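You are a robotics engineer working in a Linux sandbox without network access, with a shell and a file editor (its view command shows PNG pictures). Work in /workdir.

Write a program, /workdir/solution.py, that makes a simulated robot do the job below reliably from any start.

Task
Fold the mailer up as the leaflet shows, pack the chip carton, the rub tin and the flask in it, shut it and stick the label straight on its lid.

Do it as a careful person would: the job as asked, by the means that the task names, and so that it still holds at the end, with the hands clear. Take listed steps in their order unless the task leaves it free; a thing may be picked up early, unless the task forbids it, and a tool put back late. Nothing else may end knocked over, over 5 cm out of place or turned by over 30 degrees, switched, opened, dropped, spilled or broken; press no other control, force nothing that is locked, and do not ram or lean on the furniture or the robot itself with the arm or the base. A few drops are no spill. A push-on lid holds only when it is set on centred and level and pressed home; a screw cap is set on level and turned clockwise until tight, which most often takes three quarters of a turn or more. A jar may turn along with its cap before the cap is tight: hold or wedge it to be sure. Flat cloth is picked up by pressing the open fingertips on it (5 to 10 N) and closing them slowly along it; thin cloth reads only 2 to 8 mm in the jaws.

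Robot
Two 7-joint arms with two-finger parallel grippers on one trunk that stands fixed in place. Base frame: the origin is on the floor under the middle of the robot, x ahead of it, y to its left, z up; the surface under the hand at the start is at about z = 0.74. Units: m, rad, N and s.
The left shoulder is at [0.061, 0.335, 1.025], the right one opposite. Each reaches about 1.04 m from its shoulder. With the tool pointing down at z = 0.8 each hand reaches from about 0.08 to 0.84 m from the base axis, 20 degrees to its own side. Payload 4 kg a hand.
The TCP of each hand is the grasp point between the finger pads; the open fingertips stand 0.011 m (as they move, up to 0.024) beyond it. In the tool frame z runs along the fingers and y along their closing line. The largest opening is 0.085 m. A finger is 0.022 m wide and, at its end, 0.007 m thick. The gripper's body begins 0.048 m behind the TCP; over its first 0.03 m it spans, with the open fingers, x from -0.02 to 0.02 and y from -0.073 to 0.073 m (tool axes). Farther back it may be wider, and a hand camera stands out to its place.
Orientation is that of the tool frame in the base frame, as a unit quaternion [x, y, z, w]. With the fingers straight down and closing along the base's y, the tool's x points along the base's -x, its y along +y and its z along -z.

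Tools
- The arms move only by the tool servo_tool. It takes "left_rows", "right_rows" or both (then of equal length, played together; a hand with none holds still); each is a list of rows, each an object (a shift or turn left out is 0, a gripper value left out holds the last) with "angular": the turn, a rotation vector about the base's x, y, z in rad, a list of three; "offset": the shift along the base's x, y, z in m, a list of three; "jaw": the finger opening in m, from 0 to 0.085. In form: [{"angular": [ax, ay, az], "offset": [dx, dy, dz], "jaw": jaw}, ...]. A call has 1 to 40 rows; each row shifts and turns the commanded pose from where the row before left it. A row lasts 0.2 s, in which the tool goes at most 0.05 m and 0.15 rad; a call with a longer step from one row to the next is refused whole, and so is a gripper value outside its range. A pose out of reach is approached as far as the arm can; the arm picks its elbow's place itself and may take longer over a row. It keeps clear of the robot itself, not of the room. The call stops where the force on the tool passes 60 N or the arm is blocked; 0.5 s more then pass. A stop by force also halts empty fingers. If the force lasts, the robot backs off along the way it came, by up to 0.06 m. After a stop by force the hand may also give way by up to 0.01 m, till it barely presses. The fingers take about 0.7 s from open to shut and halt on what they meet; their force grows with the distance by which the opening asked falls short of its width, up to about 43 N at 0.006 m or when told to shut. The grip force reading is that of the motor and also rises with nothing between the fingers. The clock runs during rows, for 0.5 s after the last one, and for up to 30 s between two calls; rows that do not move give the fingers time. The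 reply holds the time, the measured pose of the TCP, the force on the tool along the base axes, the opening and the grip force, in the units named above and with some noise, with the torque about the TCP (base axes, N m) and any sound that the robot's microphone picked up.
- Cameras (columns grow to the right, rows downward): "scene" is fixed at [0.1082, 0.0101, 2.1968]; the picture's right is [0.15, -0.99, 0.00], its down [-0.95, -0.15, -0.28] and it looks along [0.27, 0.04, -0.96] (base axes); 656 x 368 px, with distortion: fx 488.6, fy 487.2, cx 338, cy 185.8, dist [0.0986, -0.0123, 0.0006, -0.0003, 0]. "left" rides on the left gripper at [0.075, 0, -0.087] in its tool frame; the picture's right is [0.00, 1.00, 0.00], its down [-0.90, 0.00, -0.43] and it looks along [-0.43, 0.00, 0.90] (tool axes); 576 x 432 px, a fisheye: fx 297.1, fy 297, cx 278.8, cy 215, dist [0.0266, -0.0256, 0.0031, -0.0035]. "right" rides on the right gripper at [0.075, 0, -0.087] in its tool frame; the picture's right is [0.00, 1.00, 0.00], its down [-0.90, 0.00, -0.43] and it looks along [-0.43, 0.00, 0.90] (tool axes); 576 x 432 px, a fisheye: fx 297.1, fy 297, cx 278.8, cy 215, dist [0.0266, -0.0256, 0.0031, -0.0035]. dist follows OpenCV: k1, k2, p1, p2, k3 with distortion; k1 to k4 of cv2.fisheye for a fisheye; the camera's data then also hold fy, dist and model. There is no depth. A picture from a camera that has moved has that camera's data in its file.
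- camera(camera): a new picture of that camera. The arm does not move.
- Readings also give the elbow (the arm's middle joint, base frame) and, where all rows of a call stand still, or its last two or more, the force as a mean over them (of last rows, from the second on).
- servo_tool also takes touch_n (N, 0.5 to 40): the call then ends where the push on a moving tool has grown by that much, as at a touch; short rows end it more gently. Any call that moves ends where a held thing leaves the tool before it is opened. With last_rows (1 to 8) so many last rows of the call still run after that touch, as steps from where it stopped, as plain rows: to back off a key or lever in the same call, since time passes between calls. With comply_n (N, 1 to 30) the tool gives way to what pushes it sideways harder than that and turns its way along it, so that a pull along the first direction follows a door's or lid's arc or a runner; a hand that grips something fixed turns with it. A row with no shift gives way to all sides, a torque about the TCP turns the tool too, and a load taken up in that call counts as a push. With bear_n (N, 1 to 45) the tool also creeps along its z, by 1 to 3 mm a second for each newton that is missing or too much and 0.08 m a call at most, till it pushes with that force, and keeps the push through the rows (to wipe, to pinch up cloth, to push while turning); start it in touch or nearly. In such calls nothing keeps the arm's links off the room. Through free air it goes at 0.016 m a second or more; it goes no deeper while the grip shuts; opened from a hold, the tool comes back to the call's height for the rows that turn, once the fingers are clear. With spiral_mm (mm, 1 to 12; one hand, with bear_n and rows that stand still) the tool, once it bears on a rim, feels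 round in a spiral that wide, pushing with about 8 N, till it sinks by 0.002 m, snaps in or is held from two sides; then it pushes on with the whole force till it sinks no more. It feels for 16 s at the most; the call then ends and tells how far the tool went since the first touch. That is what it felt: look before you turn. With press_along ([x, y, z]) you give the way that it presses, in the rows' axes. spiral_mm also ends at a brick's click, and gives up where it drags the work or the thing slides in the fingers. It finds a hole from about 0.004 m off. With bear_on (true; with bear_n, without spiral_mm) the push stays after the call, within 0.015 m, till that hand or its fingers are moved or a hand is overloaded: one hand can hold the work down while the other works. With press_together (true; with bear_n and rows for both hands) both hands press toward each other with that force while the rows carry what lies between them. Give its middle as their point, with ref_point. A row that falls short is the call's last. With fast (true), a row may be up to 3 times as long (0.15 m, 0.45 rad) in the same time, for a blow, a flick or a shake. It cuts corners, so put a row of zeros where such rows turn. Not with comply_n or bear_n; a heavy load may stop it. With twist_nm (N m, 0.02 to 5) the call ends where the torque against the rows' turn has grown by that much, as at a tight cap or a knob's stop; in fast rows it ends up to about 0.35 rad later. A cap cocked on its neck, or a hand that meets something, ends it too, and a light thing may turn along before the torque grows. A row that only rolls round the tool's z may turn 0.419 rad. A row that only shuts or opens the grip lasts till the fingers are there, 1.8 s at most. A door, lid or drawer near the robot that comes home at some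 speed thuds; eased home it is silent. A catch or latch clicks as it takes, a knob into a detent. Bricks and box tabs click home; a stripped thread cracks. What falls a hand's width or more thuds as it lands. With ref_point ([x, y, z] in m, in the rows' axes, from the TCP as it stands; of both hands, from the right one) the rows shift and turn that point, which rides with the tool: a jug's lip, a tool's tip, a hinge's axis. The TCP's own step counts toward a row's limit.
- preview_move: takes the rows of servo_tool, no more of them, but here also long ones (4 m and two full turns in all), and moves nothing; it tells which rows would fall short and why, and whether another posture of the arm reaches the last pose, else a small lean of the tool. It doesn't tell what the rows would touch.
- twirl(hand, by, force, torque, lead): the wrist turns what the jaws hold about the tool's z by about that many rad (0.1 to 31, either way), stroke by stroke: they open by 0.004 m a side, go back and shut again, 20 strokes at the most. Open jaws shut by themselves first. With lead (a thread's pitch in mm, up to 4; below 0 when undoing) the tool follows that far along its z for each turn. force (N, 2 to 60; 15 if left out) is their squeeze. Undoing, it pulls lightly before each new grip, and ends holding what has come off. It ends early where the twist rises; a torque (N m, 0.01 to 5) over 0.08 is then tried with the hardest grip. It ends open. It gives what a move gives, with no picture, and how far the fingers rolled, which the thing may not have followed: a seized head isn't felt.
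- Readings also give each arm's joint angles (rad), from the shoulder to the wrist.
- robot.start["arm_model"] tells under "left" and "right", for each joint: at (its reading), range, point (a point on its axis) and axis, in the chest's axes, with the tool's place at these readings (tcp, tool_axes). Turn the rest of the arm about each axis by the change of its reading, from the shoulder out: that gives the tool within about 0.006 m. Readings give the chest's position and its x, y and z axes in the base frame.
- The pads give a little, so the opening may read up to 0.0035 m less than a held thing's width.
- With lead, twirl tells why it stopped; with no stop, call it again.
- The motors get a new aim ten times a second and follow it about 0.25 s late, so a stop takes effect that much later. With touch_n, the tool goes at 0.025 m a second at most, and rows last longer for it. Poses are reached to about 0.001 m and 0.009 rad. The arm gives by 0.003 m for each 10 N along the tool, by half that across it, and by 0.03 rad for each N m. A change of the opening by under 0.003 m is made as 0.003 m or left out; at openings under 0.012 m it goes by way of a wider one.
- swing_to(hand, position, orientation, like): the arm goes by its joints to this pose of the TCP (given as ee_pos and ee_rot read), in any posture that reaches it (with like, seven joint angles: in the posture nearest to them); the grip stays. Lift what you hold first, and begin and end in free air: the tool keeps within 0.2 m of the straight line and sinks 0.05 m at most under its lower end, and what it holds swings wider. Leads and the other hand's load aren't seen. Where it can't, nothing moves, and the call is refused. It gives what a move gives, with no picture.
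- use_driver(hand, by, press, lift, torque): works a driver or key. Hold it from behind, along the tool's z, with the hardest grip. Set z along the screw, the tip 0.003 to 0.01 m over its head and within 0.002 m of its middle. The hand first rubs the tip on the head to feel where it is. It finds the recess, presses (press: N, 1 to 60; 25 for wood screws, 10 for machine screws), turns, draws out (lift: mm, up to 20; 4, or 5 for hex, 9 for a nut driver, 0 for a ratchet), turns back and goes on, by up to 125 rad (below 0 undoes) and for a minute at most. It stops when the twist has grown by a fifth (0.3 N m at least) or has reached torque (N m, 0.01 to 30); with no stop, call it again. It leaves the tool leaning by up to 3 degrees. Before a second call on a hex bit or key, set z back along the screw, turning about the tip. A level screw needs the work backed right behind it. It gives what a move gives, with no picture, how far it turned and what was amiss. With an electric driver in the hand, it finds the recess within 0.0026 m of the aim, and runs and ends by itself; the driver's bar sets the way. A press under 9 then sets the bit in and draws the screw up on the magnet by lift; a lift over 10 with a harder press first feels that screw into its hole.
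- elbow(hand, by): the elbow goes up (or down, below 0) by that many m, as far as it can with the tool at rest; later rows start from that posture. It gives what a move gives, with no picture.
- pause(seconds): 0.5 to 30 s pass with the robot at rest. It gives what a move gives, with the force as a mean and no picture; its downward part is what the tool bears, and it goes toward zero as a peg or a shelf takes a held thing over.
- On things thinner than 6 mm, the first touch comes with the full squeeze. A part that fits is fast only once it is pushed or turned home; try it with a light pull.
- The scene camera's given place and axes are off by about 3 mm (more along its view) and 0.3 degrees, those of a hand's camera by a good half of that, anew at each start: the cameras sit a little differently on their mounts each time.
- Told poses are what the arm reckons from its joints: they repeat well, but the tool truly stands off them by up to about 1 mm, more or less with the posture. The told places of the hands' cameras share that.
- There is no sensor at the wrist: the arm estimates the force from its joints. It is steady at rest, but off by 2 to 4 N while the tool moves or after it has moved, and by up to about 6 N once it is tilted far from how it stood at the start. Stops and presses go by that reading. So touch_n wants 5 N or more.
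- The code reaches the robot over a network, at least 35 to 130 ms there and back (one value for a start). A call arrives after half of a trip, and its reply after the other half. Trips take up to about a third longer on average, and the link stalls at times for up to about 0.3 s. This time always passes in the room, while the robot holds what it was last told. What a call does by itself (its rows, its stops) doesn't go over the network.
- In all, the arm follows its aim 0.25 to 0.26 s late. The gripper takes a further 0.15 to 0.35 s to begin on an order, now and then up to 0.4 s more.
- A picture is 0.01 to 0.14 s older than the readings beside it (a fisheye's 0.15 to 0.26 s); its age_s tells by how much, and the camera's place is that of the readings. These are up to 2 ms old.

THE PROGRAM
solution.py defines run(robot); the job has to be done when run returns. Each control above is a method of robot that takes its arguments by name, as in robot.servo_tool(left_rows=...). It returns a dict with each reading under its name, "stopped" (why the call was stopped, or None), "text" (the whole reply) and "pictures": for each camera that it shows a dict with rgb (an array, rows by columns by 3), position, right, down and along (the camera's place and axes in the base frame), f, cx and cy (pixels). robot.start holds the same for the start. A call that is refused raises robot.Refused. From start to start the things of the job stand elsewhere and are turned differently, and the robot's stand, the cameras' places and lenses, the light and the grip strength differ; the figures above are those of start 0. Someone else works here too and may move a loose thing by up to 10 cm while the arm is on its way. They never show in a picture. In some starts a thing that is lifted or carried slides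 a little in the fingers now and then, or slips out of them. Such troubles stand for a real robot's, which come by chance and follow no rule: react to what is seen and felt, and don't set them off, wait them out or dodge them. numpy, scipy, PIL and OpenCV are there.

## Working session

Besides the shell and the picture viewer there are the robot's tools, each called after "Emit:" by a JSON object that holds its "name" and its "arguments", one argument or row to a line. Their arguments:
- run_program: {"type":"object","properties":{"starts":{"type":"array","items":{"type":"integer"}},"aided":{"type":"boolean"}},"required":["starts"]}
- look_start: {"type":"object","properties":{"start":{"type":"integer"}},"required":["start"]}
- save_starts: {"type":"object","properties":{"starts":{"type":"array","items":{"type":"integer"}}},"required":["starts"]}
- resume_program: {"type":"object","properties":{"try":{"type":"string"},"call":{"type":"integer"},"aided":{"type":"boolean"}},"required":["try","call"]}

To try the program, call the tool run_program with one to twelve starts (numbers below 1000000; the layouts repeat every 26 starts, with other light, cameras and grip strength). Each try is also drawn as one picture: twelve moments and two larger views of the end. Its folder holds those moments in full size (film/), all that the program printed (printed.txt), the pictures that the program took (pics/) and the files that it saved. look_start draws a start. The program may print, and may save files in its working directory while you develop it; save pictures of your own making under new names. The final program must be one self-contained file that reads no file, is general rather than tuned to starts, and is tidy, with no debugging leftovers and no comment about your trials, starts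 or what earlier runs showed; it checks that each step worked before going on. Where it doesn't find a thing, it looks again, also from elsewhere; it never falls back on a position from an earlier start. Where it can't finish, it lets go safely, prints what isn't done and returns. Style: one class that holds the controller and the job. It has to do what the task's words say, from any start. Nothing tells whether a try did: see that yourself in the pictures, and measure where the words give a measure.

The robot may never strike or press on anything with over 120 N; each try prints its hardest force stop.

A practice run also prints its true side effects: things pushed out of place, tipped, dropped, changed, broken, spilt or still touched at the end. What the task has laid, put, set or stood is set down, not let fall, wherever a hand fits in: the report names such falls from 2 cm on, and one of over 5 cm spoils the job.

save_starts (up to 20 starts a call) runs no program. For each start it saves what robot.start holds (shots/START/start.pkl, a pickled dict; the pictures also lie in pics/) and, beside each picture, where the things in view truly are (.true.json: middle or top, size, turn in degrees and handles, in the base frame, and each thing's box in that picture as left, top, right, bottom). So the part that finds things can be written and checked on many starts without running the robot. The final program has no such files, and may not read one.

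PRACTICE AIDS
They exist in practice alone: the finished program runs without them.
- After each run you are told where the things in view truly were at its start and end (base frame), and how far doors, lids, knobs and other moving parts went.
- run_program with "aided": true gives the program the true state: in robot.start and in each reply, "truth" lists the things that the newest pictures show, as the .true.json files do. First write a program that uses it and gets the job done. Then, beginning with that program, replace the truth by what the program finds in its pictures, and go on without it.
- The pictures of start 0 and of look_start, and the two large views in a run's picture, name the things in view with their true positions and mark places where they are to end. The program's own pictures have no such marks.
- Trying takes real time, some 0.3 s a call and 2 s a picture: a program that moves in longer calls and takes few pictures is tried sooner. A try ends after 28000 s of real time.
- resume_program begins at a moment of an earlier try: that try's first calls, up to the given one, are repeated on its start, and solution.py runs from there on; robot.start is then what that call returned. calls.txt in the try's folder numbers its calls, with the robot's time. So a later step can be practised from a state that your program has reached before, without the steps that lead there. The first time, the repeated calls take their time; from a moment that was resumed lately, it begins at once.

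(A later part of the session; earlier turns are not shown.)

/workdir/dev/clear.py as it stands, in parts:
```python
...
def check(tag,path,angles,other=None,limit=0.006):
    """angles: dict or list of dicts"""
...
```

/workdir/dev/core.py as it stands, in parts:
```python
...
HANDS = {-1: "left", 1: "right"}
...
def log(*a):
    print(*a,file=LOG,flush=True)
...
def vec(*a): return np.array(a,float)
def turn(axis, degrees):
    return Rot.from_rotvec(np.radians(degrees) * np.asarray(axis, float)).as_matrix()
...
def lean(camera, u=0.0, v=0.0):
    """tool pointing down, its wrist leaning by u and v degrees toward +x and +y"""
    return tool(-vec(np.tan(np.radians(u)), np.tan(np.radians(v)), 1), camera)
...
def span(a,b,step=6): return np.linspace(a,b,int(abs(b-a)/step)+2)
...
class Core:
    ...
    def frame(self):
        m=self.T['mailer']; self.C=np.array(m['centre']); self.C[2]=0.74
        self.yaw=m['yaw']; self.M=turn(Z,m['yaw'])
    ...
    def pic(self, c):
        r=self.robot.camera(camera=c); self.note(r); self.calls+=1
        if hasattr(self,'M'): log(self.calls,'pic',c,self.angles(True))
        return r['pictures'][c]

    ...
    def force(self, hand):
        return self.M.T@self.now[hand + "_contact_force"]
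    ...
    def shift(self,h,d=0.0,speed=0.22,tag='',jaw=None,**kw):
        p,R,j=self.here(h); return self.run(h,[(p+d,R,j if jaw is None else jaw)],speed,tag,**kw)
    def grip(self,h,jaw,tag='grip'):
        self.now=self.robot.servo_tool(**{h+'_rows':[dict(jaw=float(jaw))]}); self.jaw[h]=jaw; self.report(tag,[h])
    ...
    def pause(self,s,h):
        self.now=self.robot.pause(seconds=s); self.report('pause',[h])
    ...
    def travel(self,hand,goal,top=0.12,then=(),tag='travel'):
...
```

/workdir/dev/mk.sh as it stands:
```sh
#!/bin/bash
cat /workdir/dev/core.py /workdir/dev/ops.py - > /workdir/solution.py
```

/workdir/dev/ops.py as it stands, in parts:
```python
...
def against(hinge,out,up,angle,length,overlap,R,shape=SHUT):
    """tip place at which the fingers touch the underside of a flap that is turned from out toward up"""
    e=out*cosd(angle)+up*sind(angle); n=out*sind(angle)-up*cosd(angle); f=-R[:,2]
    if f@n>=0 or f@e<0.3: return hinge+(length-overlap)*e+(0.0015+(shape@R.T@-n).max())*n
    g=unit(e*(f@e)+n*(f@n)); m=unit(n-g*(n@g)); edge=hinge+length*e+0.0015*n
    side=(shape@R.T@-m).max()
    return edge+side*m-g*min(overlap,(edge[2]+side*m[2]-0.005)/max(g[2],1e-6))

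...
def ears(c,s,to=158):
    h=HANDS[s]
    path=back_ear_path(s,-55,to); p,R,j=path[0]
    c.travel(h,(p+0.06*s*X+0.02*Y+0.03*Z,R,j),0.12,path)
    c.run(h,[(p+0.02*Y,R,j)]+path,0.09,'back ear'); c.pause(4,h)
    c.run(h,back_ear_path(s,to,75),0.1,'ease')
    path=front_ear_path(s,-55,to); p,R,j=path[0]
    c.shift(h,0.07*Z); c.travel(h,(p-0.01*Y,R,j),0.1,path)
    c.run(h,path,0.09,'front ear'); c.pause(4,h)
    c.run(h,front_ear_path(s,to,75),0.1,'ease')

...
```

```bash
cd /workdir; dev/L | cut -c1-200
```

```text
/workdir/runs/042_start17
1 pic scene bw=89 fw=88 lbe=90 liw=98 low=90 lwt=82 rfe=88
2 pic right bw=89 fw=88 lbe=90 liw=98 low=90 lwt=82 rfe=88
3 320s behind r(260,0,13) e(-0,0,1) F(-0,-0,0)  | riw=4 row=8 rwt=10
4 326s roll r(58,-0,124) e(-0,-0,1) F(1,-0,1)  | riw=15 row=90 rwt=28
5 329s roll r(71,-0,78) e(-0,-0,1) F(-0,0,4) o70  | rbe=90 rfe=90 rwt=68
6 332s roll r(73,-0,46) e(-1,-0,2) F(-1,-1,4) o54  | riw=18 rwt=100
7 334s roll r(89,-1,31) e(-1,-1,1) F(-2,-1,1) o37  | riw=55
8 336s close r(93,4,25) e(-0,1,3) F(-0,-2,7) o15 g7  | riw=107 rwt=69 M(-1,1,1) y1 t0
9 338s close r(94,4,25) e(-0,0,3) F(-0,-2,6) o9 g20  | riw=110 M(-1,1,1) y1 t0
10 340s drag r(94,6,18) e(-1,2,15) F(5,-5,26) o10 g33  heard: click, click | riw=99 rwt=82 M(-1,1,1) y1 t0
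11 341s  r(94,6,18) e(-0,2,5) F(1,-2,9) o10 g33  | M(-1,1,1) y1 t0
12 343s grip r(94,5,18) e(-1,2,5) F(-0,-0,-1) o25  | 
13 344s  r(95,4,105) e(-0,1,1) F(-1,-1,-0) o25  | 
14 pic right bw=89 fw=88 lbe=90? lfe=90 liw=98 low=90 lwt=82 rbe=90 rfe=90? riw=98 row=90 rwt=82
15 352s travel r(240,-59,152) e(0,0,2) F(-1,-1,1)  | M(0,0,1) y0 t1
   q 0.8,0.3,0.4,1.9,-0.1,0.9,-2.0 sw-6
16 353s grip l(-48,-60,45) e(0,-0,-0) F(-1,1,-1) o30  | 
17 355s up l(-68,-62,102) e(1,0,0) F(-0,1,-1) o30  | 
18 357s travel l(-239,-59,151) e(1,1,1) F(2,2,-2) o85  | 
   q 0.1,0.2,0.2,2.1,-0.1,0.8,-1.4 sw-2
19 pic scene bw=89? fw=89 lbe=90? lfe=90 liw=98 low=90 lwt=82 rbe=90? rfe=90 riw=98 row=90 rwt=82
```

```bash
cd /workdir; cat >> dev/ops.py <<'E'
def pack(c,name,level):
    h='left'; t=c.T[name]; p=c.M.T@(np.array(t['centre'])-c.C); a=np.radians(t['yaw']-c.yaw); size=t['size']
    if size[0]<size[1]: a+=np.pi/2
    w=min(size[:2]); e=vec(np.cos(a),np.sin(a),0)
    if e@(-Y-0.6*X)<0: e=-e
    R=lean(e); j=w+0.024; p=p*[1,1,0]+0.008*e
    c.travel(h,(p+0.04*Z,R,j),0.12); c.run(h,[(p+0.002*Z,R,j)],0.1); z0=c.force(h)
    c.grip(h,w-0.005); c.shift(h,0.03*Z,0.1); c.pause(1,h); c.pic(h)
    R=lean(-Y); c.travel(h,(vec(0,-0.004,0.09),R,w-0.005),0.095)
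    c.run(h,[(vec(0,-0.004,0.012+level),R,w-0.005)],0.1)
    c.shift(h,-0.015*Z,0.02,touch_n=6); c.grip(h,w+0.012); c.shift(h,0.11*Z)

def tuck_pose(s,T,jaw=0.0,out=0.0,lid=0.0):
    H=vec(0,0.06,0.0726); L=turn(X,lid); F=turn(X,T); R=lean(s*X,s*62)
    return (H+L@(0.1145*Z+F@(vec(s*0.05,0,0.04)-out*R[:,2])),L@F@R,jaw)
def pinch_tuck(c,s):
    h=HANDS[s]
    c.travel(h,tuck_pose(s,0,0.05,0.06),0.2,[tuck_pose(s,T) for T in range(0,110,10)])
    c.run(h,[tuck_pose(s,0,0.05)],0.1); c.run(h,[tuck_pose(s,0,0.02)],0.03); c.grip(h,0)
def wing_path(s,a0,a1):
    hinge=vec(s*0.087,0.06,0.138)
    R=lambda a: lean(s*X,s*np.interp(a,[0,60,100,140,175],[50,50,40,25,15]),-np.interp(a,[0,45,90,130,175],[-5,10,20,30,38]))
    return [(against(hinge,s*X,-Y,a,0.061,0.014,R(a)),R(a),0.0) for a in span(a0,a1,8)]
def wing(c,s):
    h=HANDS[s]; path=wing_path(s,-15,177); p,R,j=path[0]
    c.travel(h,(p+0.05*s*X+0.01*Y+0.02*Z,R,j),0.16,path)
    c.run(h,[(p+0.01*Y,R,j)]+path,0.09,'wing'); c.pause(4,h)
    c.run(h,wing_path(s,177,85),0.1,'ease'); c.shift(h,0.08*s*X-0.03*Y)
def roll_tuck(c,s):
    h=HANDS[s]
    c.run(h,[tuck_pose(s,T) for T in span(0,106)],0.1,'roll'); c.pause(5,h)
    c.run(h,[tuck_pose(s,T) for T in span(106,55)],0.1,'unroll')
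    c.grip(h,0.025); c.run(h,[tuck_pose(s,55,0.025,0.07)])
E
cat > /tmp/t.py <<'E'
exec(open('/workdir/dev/clear.py').read())
B={'back':89,'front':88}
for sd in ('left','right'): B.update({sd+' back ear':90,sd+' front ear':90,sd+' outer':90,sd+' top':90,sd+' inner':90})
A=span(-15,177,8)
check('wing',wing_path(-1,-15,177),[dict(B,**{'left wing':a}) for a in A],tuck_pose(1,0))
T=span(0,106)
check('tuck',[tuck_pose(-1,t) for t in T],[dict(B,**{'left wing':108,'right wing':108,'tuck':t}) for t in T])
check('pack',[(vec(0,-0.004,0.005),lean(-Y),0.066)],B)
E
python /tmp/t.py
dev/mk.sh <<'E'
def run(robot):
    c=Core(robot); c.pic('scene'); c.pic('left'); c.frame()
    for i,n in enumerate(('chip carton','rub tin','flask')): log(c.T[n]); pack(c,n,0.016*i)
    c.pic('left'); c.travel('left',(vec(-0.24,-0.06,0.17),lean(-X),0.0),0.12); c.pic('scene'); c.frame()
    pinch_tuck(c,1); c.pic('right'); wing(c,-1); c.pic('left'); c.grip('right',0.03); c.run('right',[tuck_pose(1,0,0.03,0.09)])
    c.pic('scene'); c.frame()
    pinch_tuck(c,-1); c.pic('left'); wing(c,1); c.pic('right'); roll_tuck(c,-1); c.pic('left'); c.pic('scene')
E
tail -1 runs/042_start17/calls.txt
```

```text
wing 26 f2/left wing -1@3(0-20); f1/left wing 0@14(8-25); f1/lid 4@25(25-25)
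tuck 19 f1/tuck -2@0(0-18); f2/tuck -1@18(0-18); link/tuck 6@0(0-3); f2/left wing -2@18(17-18)
pack 1 f1/table 5@0(0-0); f1/base 2@0(0-0); f2/table 5@0(0-0); f2/base 2@0(0-0)
165 357.1 s camera
```

```bash
cd /workdir && ls && ls dev && wc -l dev/*.py && cat dev/core.py
```

```text
dev
geo.py
pics
runs
shots
solution.py
start0
L
base0.py
clear.py
core.py
core_old.py
dry.py
mk.sh
mont.py
ops.py
ops_old.py
swv.py
tiles.py
util.py
   26 dev/base0.py
   49 dev/clear.py
  268 dev/core.py
  326 dev/core_old.py
   30 dev/dry.py
    8 dev/mont.py
  197 dev/ops.py
   44 dev/ops_old.py
   25 dev/swv.py
   21 dev/tiles.py
   23 dev/util.py
 1017 total
import time, pickle
import numpy as np
import cv2
from scipy.spatial.transform import Rotation as Rot
np.set_printoptions(precision=4,suppress=True,linewidth=200)

HANDS = {-1: "left", 1: "right"}
SIDE = {"left": -1, "right": 1}
X, Y, Z = np.eye(3)
LIMITS = np.array([3.054, 2.199, 3.054, 2.53, 3.054, 2.042, 3.054])
LOG=open('log.txt','w')
def log(*a):
    print(*a,file=LOG,flush=True)
def fmt(v,n=0): return ','.join('%.*f'%(n,x) for x in v)
def vec(*a): return np.array(a,float)
def turn(axis, degrees):
    return Rot.from_rotvec(np.radians(degrees) * np.asarray(axis, float)).as_matrix()
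def unit(v):
    v = np.asarray(v, float)
    return v / np.linalg.norm(v)
def tool(z, x):
    z = unit(z); x = unit(np.asarray(x) - z * np.dot(x, z))
    return np.column_stack([x, np.cross(z, x), z])
def lean(camera, u=0.0, v=0.0):
    """tool pointing down, its wrist leaning by u and v degrees toward +x and +y"""
    return tool(-vec(np.tan(np.radians(u)), np.tan(np.radians(v)), 1), camera)
def tip_length(jaw):
    return 0.011 + 0.93 * (np.sqrt(0.0571 ** 2 - (0.0376 - (0.085 - jaw) / 2) ** 2) - 0.043)
def sind(a): return np.sin(np.radians(a))
def cosd(a): return np.cos(np.radians(a))
def span(a,b,step=6): return np.linspace(a,b,int(abs(b-a)/step)+2)
FINGER=np.array([(x,y,z) for x in (-0.011,0.011) for y,z in ((0,0),(0.007,0),(0.012,-0.005))])
SHUT=np.vstack([FINGER,FINGER*[1,-1,1]])

def posture(hand, p, R, swivel, flip=1):
    s = SIDE[hand]
    S = np.array([0.06, -0.33 * s, 1.025])
    d = p - 0.3096 * R[:, 2] - S
    D = np.linalg.norm(d); L1, L2 = 0.4208, 0.3143
    if D > L1 + L2 - 0.004 or D<0.2: return None
    n = d / D
    up = unit(Z - n * n[2]); out = s * np.cross(n, up)
    a = (L1 ** 2 - L2 ** 2 + D * D) / (2 * D)
    E = a * n + np.sqrt(L1 ** 2 - a * a) * (np.cos(swivel) * up + np.sin(swivel) * out)
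    a1, a2 = np.arctan2(E[1], E[0]), np.arccos(E[2] / L1)
    M = Rot.from_euler("ZY", [a1, a2]).as_matrix()
    b = M.T @ (d - E) / L2
    a3, a4 = np.arctan2(b[1], b[0]), np.arccos(np.clip(b[2], -1, 1))
    M = M @ Rot.from_euler("ZY", [a3, a4]).as_matrix()
    W = M.T @ R @ np.diag([-1.0, -1.0, 1.0])
    a6 = flip * np.arccos(np.clip(W[2, 2], -1, 1))
    a5, a7 = np.arctan2(flip * W[1, 2], flip * W[0, 2]), np.arctan2(flip * W[2, 1], -flip * W[2, 0])
    return np.array([s * a1, a2, -s * a3, a4, -s * a5, a6, -s * a7])

def rodrigues(a,t):
    K=np.array([[0,-a[2],a[1]],[a[2],0,-a[0]],[-a[1],a[0],0]]); return np.eye(3)+np.sin(t)*K+(1-np.cos(t))*K@K

class Core:
    def __init__(self, robot):
        self.robot = robot
        self.now = robot.start
        self.model = robot.start.get('arm_model') or ARM_MODEL
        self.aim = {h: self.pose(h) for h in SIDE}
        self.jaw = {h: self.now[h + "_opening"] if self.now[h + "_opening"]>0.012 else 0.0 for h in SIDE}
        self.T={}; self.calls=0
        self.note(robot.start)
        if 'mailer' not in self.T: self.pic('scene')
        self.frame()

    # ---- truth
    def note(self, r):
        if 'truth' not in r: return
        for t in self.T.values(): t['old']=True
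        for t in r['truth']: self.T[t['name'].replace('mailer ','')]=dict(t)
        if hasattr(self,'M'):
            for w,sg in (('back',1),('front',-1)):
                if self.T.get(w+' wall',{'old':1}).get('old'):
                    for n in ('left %s ear'%w,'right %s ear'%w):
                        t=self.T.get(n)
                        if t and not t.get('old'):
                            a=np.array(t['axis']); th=np.degrees(np.arctan2(a[2],sg*a@self.M[:,1]))%180
                            self.T[w+' wall']=dict(now=th if th<175 else 0)
    def frame(self):
        m=self.T['mailer']; self.C=np.array(m['centre']); self.C[2]=0.74
        self.yaw=m['yaw']; self.M=turn(Z,m['yaw'])
    def angles(self,all=False):
        ab=lambda n:''.join(w[0] for w in n.split())
        last=self.__dict__.setdefault('last',{}); out=[]
        for n,t in sorted(self.T.items()):
            if 'now' in t and (abs(t['now']-last.get(n,0))>1.4 or all and abs(t['now'])>1.4):
                last[n]=t['now']; out.append('%s=%d%s'%(ab(n),round(t['now']),'?'*t.get('old',0)))
        m=self.T['mailer']; d=self.M.T@(np.array(m['centre'])-self.C-[0,0,0.001])*1000; a=(m['yaw']-self.yaw+180)%360-180
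        if np.abs(d).max()>1.4 or a or m['tilt']: out.append('M%s(%s) y%d t%d'%('?'*m.get('old',0),fmt(d,0),a,m['tilt']))
        return ' '.join(out)
    def report(self, tag, hands):
        r=self.now; self.note(r); self.calls+=1
        seen=self.__dict__.setdefault('seen',{h:np.zeros(3) for h in SIDE})
        hands=list(hands)+[h for h in SIDE if h not in hands and np.abs(self.force(h)-seen[h]).max()>4]
        for h in hands: seen[h]=self.force(h)
        extra=[l for l in r['text'].split('\n') if not l.startswith(('stopped','left_','right_','chest','time','left joints','right joints','stops so'))]+[k+str(r[k]) for k in r if 'sound' in k]
        log('%d %.0fs'%(self.calls,r['time']),tag,*['%s(%s) e(%s) F(%s)'%(h[0],fmt(self.tip(h)*1000),fmt(self.M.T@(self.pose(h)[0]-self.aim[h][0])*1000),fmt(self.force(h)))+(' o%.0f'%(r[h+'_opening']*1000) if r[h+'_opening']>0.0005 else '')+(' g%.0f'%r[h+'_gripper_force'] if r[h+'_opening']>0.0005 and r[h+'_gripper_force']>2 else '') for h in hands],('TOUCH' if 'as much as was asked' in (r['stopped'] or '') else (r['stopped'] or '').split(';')[0][8:120]),*extra,'|',self.angles())
    def pic(self, c):
        r=self.robot.camera(camera=c); self.note(r); self.calls+=1
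        if hasattr(self,'M'): log(self.calls,'pic',c,self.angles(True))
        return r['pictures'][c]

    # ---- state
    def pose(self, hand):
        return np.array(self.now[hand + "_ee_pos"]), Rot.from_quat(self.now[hand + "_ee_rot"]).as_matrix()
    def force(self, hand):
        return self.M.T@self.now[hand + "_contact_force"]
    def tip(self,h):
        p,R=self.pose(h); return self.M.T@(p+R[:,2]*tip_length(self.now[h+'_opening'])-self.C)
    def here(self,h):
        p,R=self.aim[h]; j=self.jaw[h]; return self.M.T@(p+R[:,2]*tip_length(j)-self.C), self.M.T@R, j
    def world(self,tip,R,jaw):
        return self.C+self.M@(tip-R[:,2]*tip_length(jaw)), self.M@R, jaw
    def chain(self,hand,q):
        m=self.model[hand]; R,t=np.eye(3),vec(0,0,1.025); P=[];A=[]
        for at,p,a,qi in zip(m['at'],m['point'],m['axis'],q):
            p,a=np.array(p),unit(a); P.append(R@p+t); A.append(R@a)
            Ri=rodrigues(a,qi-at); t=t+R@(p-Ri@p); R=R@Ri
        p=R@m['tcp']+t; P=np.array(P);A=np.array(A)
        return p,R@np.array(m['tool_axes']).T,np.vstack([np.cross(A,p-P).T,A.T]),P
    def swivel(self,hand,q=None):
        P=self.chain(hand,self.now[hand+'_joint angles'] if q is None else q)[3]; s=SIDE[hand]; S=vec(0.06,-0.33*s,1.025); n=unit(P[5]-S); up=unit(Z-n*n[2]); e=P[3]-S
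        return np.degrees(np.arctan2(e@(s*np.cross(n,up)),e@up))
    def follow(self,hand,path,q=None):
        """joint angles along a path of world poses"""
        q=np.array(self.now[hand+'_joint angles'] if q is None else q); out=[]
        for p,R,_ in path:
            for _ in range(12):
                p1,R1,J,_=self.chain(hand,q); e=np.r_[p-p1,Rot.from_matrix(R@R1.T).as_rotvec()]
                if np.abs(e).max()<0.004: break
                d=J.T@np.linalg.solve(J@J.T+1e-4*np.eye(6),e); q=q+d/max(1,np.abs(d).max()/0.25)
            out.append(q)
        return np.array(out)

    # ---- motion
    def rows(self, hand, path, speed, spin):
        p0, R0 = self.aim[hand]; out = []
        for p,R,jaw in path:
            d, a = p - p0, Rot.from_matrix(R @ R0.T).as_rotvec()
            n = max(1, int(np.ceil(max(np.linalg.norm(d) / (0.2 * speed), np.linalg.norm(a) / (0.2 * spin)) - 1e-6)))
            for i in range(1,n+1):
                out.append(dict(offset=(d / n).tolist(), angular=(a / n).tolist(), jaw=float(np.clip(self.jaw[hand]+(jaw-self.jaw[hand])*i/n,0,0.085))))
            p0, R0, self.jaw[hand] = p, R, jaw
        self.aim[hand]=(p0,R0)
        return out
    def move(self, paths, speed=0.22, spin=0.7, tag='', **kw):
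        rows = {h:self.rows(h,[self.world(*w) for w in path],speed,spin) for h,path in paths.items()}
        n = max(map(len, rows.values()))
        for h in rows: rows[h] += [{"offset":[0,0,0]}] * (n - len(rows[h]))
        i=0
        while i<n:
            self.now = self.robot.servo_tool(**{h + "_rows": r[i:i + 40] for h, r in rows.items()}, **kw)
            bad = self.now["stopped"] or "out of reach" in self.now["text"]
            if bad and 'left the tool' in (self.now['stopped'] or ''):
                import re
                log('   resumed after:',self.now['stopped'][:60]); self.calls+=1
                i+=int(re.search(r'row (\d+)',self.now['stopped']).group(1)); bad=False
                for h,r in rows.items():
                    p,R=self.aim[h]
                    for row in r[i:][::-1]: p,R=p-row['offset'],Rot.from_rotvec(row.get('angular',[0,0,0])).as_matrix().T@R
                    p1,R1=self.pose(h); r.insert(i,dict(offset=np.clip(p-p1,-0.028,0.028).tolist(),angular=np.clip(Rot.from_matrix(R@R1.T).as_rotvec(),-0.085,0.085).tolist()))
                n+=1; continue
            if bad: break
            i+=40; self.calls+=i<n
        self.report(tag, list(rows))
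        if 'out of reach' in self.now['text']:
            log(*[(h,self.now[h+'_joint angles']) for h in rows]); raise RuntimeError('reach')
        if bad or 'bear_n' in kw or 'comply_n' in kw:
            for h in rows: self.sync(h)
        return not bad
    def run(self,h,path,speed=0.22,tag='',**kw): return self.move({h:path},speed,tag=tag,**kw)
    def shift(self,h,d=0.0,speed=0.22,tag='',jaw=None,**kw):
        p,R,j=self.here(h); return self.run(h,[(p+d,R,j if jaw is None else jaw)],speed,tag,**kw)
    def grip(self,h,jaw,tag='grip'):
        self.now=self.robot.servo_tool(**{h+'_rows':[dict(jaw=float(jaw))]}); self.jaw[h]=jaw; self.report(tag,[h])
    def sync(self,h): self.aim[h]=(self.pose(h)[0],self.aim[h][1])
    def pause(self,s,h):
        self.now=self.robot.pause(seconds=s); self.report('pause',[h])
    def strain(self,hand,q):
        """how far the joint angles of a motion come into their margins"""
        over=np.maximum(np.abs(q)-LIMITS+[0.2,0.1,0.2,0.06,0.3,0.08,0.3],0).max(0).sum()+max(0,0.3-q[:,3].min())
        sw=[self.swivel(hand,x) for x in q[::3]]
        return over+max(0,-22-min(sw),max(sw)-68)/60
    def routes(self,start,goal,top):
        (p0,R0,j0),(p,R,jaw)=start,goal
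        a=np.r_[p0[:2],max(p0[2],top)]; b=np.r_[p[:2],max(p[2],top)]
        ax=np.cross(R0[:,2],R[:,2]); ang=np.arctan2(np.linalg.norm(ax),R0[:,2]@R[:,2]); ax=ax/(np.linalg.norm(ax)+1e-12)
        D=(rodrigues(ax,ang)@R0).T@R; roll=np.arctan2(D[1,0],D[0,0])
        for r in (roll,roll-2*np.pi*np.sign(roll)):
            if abs(r)>5.6: continue
            n=int(max(np.hypot(r,ang)/0.28,np.linalg.norm(b-a)/0.088))+1
            yield [(a+(b-a)*t,rodrigues(ax,ang*t)@R0@rodrigues(Z,r*t),jaw if t else j0) for t in np.linspace(0,1,n+1)]+[goal]
    def best_route(self,hand,start,q,goal,top,then):
        tried=[(self.strain(hand,self.follow(hand,[self.world(*w) for w in path+list(then)],q))+0.0005*len(path),path) for path in self.routes(start,goal,top)]
        return min(tried,key=lambda t:t[0])
    def travel(self,hand,goal,top=0.12,then=(),tag='travel'):
        then=list(then)[::2]
        cost,path=self.best_route(hand,self.here(hand),None,goal,top,then)
        if cost>0.05:
            s=SIDE[hand]; spot=vec(s*0.27,-0.04,0.17); R=tool(-Z,goal[1][:,0]*[1,1,0]+1e-3*X); options=[]
            for sw in (25,40,10,55,-5):
                for roll in (0,60,-60):
                    rest=(spot,turn(Z,roll)@R,self.jaw[hand]); q=posture(hand,*self.world(*rest)[:2],np.radians(sw))
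                    if q is not None: options.append((self.best_route(hand,rest,q,goal,top,then)[0]+0.0003*abs(sw-25),rest,q))
            better,rest,q=min(options,key=lambda t:t[0])
            log('   cost %.2f, via rest %.2f sw%d'%(cost,better,self.swivel(hand,q)))
            if better<cost-0.04:
                ways=[]
                for roll in (0,45,-45,90,-90,180):
                    for way in self.routes(self.here(hand),(spot,turn(Z,roll)@rest[1],rest[2]),top):
                        j=self.follow(hand,[self.world(*w) for w in way]); ways.append((10*self.strain(hand,j)+np.abs(j[-1]-q).max(),way))
                self.run(hand,min(ways,key=lambda t:t[0])[1],tag='to rest')
                self.swing(hand,rest,q)
                path=self.best_route(hand,self.here(hand),None,goal,top,then)[1]
        self.run(hand,path,tag=tag)
        if np.linalg.norm(self.pose(hand)[0]-self.aim[hand][0])>0.003: self.sync(hand)
        log('   q',fmt(self.now[hand+'_joint angles'],1),'sw%d'%self.swivel(hand))
    def swing(self, hand, goal, q):
        p,R,_=self.world(*goal)
        self.now = self.robot.swing_to(hand=hand, position=p.tolist(), orientation=Rot.from_matrix(R).as_quat().tolist(), like=q.tolist())
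        self.aim[hand] = (p, R)
        self.report('swing', [hand])
    def bear(self,h,want,zero,tries=2):
        """steps the aim until the force on the tool is the wanted one"""
        for _ in range(tries):
            lack=np.nan_to_num(want-(self.force(h)-zero))
            if np.abs(lack).max()<2.5: break
            self.shift(h,-np.clip(lack*[0.0005,0.0006,0.00055],-0.012,0.012),0.06,'bear')
    def hold(self,h,u,v,R,want,top=0.12,jaw=0.085):
        self.travel(h,(vec(u,v,0.008),R,jaw),top); self.sync(h); zero=self.force(h)
        self.shift(h,-0.014*Z,0.05,'down')
        self.bear(h,want,zero)
    def unhold(self,h,up=0.05):
        p,R,j=self.here(h); t=self.tip(h)
        self.run(h,[(t+0.002*Z,R,j),(t+up*Z,R,j)],tag='unhold'); self.sync(h)
ARM_MODEL={'left': {'at': [0.14067, 0.1138, 0.46321, 1.62769, -0.05184, 1.41127, -2.81365], 'point': [[0.06, 0.33, -0.1284], [0.0608, 0.3353, 0.0], [0.0853, 0.3383, 0.209], [0.111, 0.3289, 0.4177], [0.3078, 0.3892, 0.3845], [0.4069, 0.4227, 0.3677], [0.4071, 0.4225, 0.2003]], 'axis': [[0.0, 0.0, -1.0], [0.1402, 0.9901, 0.0], [0.1124, -0.0159, 0.9935], [-0.3142, 0.948, 0.0507], [0.9348, 0.3182, -0.158], [-0.3223, 0.9466, -0.0004], [0.001, -0.0001, -1.0]], 'tcp': [0.4072, 0.4225, 0.0582], 'tool_axes': [[-1.0, -0.0003, -0.001], [-0.0003, 1.0, -0.0001], [0.001, -0.0001, -1.0]]}, 'right': {'at': [0.84544, 0.43965, -0.0103, 1.42384, 0.00419, 1.27723, 2.28446], 'point': [[0.06, -0.33, -0.1284], [0.064, -0.3336, 0.0], [0.1282, -0.2708, 0.1904], [0.1828, -0.1996, 0.3808], [0.3088, -0.0447, 0.3206], [0.3752, 0.032, 0.2901], [0.3751, 0.0323, 0.1226]], 'axis': [[0.0, 0.0, 1.0], [-0.7482, 0.6634, 0.0], [-0.2824, -0.3185, -0.9049], [-0.7544, 0.6564, 0.0044], [-0.6276, -0.7231, 0.2886], [-0.7552, 0.6555, 0.0004], [-0.0002, -0.0008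, 1.0]], 'tcp': [0.3751, 0.0324, -0.0194], 'tool_axes': [[-1.0, 0.0012, -0.0002], [0.0012, 1.0, 0.0008], [0.0002, 0.0008, -1.0]]}}

def mirrored(half): return half+[(-u,v) for u,v in half[::-1]]
def panels():
    """name: (parent, point on the crease, direction away from it, outline), all in the flat blank"""
    P={'base':(None,None,None,mirrored([(0.0983,-0.059),(0.0983,0.059)])),
       'front':('base',(0,-0.059),-Y,mirrored([(0.096,-0.059),(0.096,-0.1293)])),
       'back':('base',(0,0.059),Y,mirrored([(0.096,0.059),(0.096,0.1301)])),
       'lid':('back',(0,0.1301),Y,mirrored([(0.088,0.1301),(0.088,0.2446)])),
       'tuck':('lid',(0,0.2446),Y,mirrored([(0.083,0.2446),(0.083,0.285),(0.076,0.302),(0.06,0.3085)]))}
    for s,side in HANDS.items():
        f=lambda pts,t=1:[(s*u,t*v) for u,v in pts]
        strip=lambda a,b,va,vb:f([(a,-va),(b,-vb),(b,vb),(a,va)])
        for t,wall in ((-1,'front'),(1,'back')):
            P[f'{side} {wall} ear']=(wall,(s*0.095,0),s*X,f([(0.095,0.1275),(0.125,0.125),(0.149,0.112),(0.149,0.066),(0.145,0.062),(0.095,0.062)],t))
        P[side+' outer']=('base',(s*0.0983,0),s*X,strip(0.0983,0.1693,0.0603,0.0603))
        P[side+' top']=(side+' outer',(s*0.1693,0),s*X,strip(0.1693,0.1762,0.0603,0.0563))
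        P[side+' inner']=(side+' top',(s*0.1762,0),s*X,strip(0.1762,0.2445,0.0563,0.053))
        P[side+' wing']=('lid',(s*0.087,0),s*X,f([(0.087,0.132),(0.105,0.138),(0.127,0.153),(0.148,0.181),(0.148,0.216),(0.087,0.237)]))
    return P
PANELS=panels()
def fold(angles):
    """name: (rotation, shift) that takes a panel from the flat blank to its place"""
    out={}
    for name,(parent,point,away,_) in PANELS.items():
        if parent is None: out[name]=np.eye(3),np.zeros(3); continue
        R,t=out[parent]; h=vec(*point,0.0015); r=rodrigues(np.cross(away,Z),np.radians(angles.get(name,0)))
        out[name]=R@r,t+R@(h-r@h)
    return out
```

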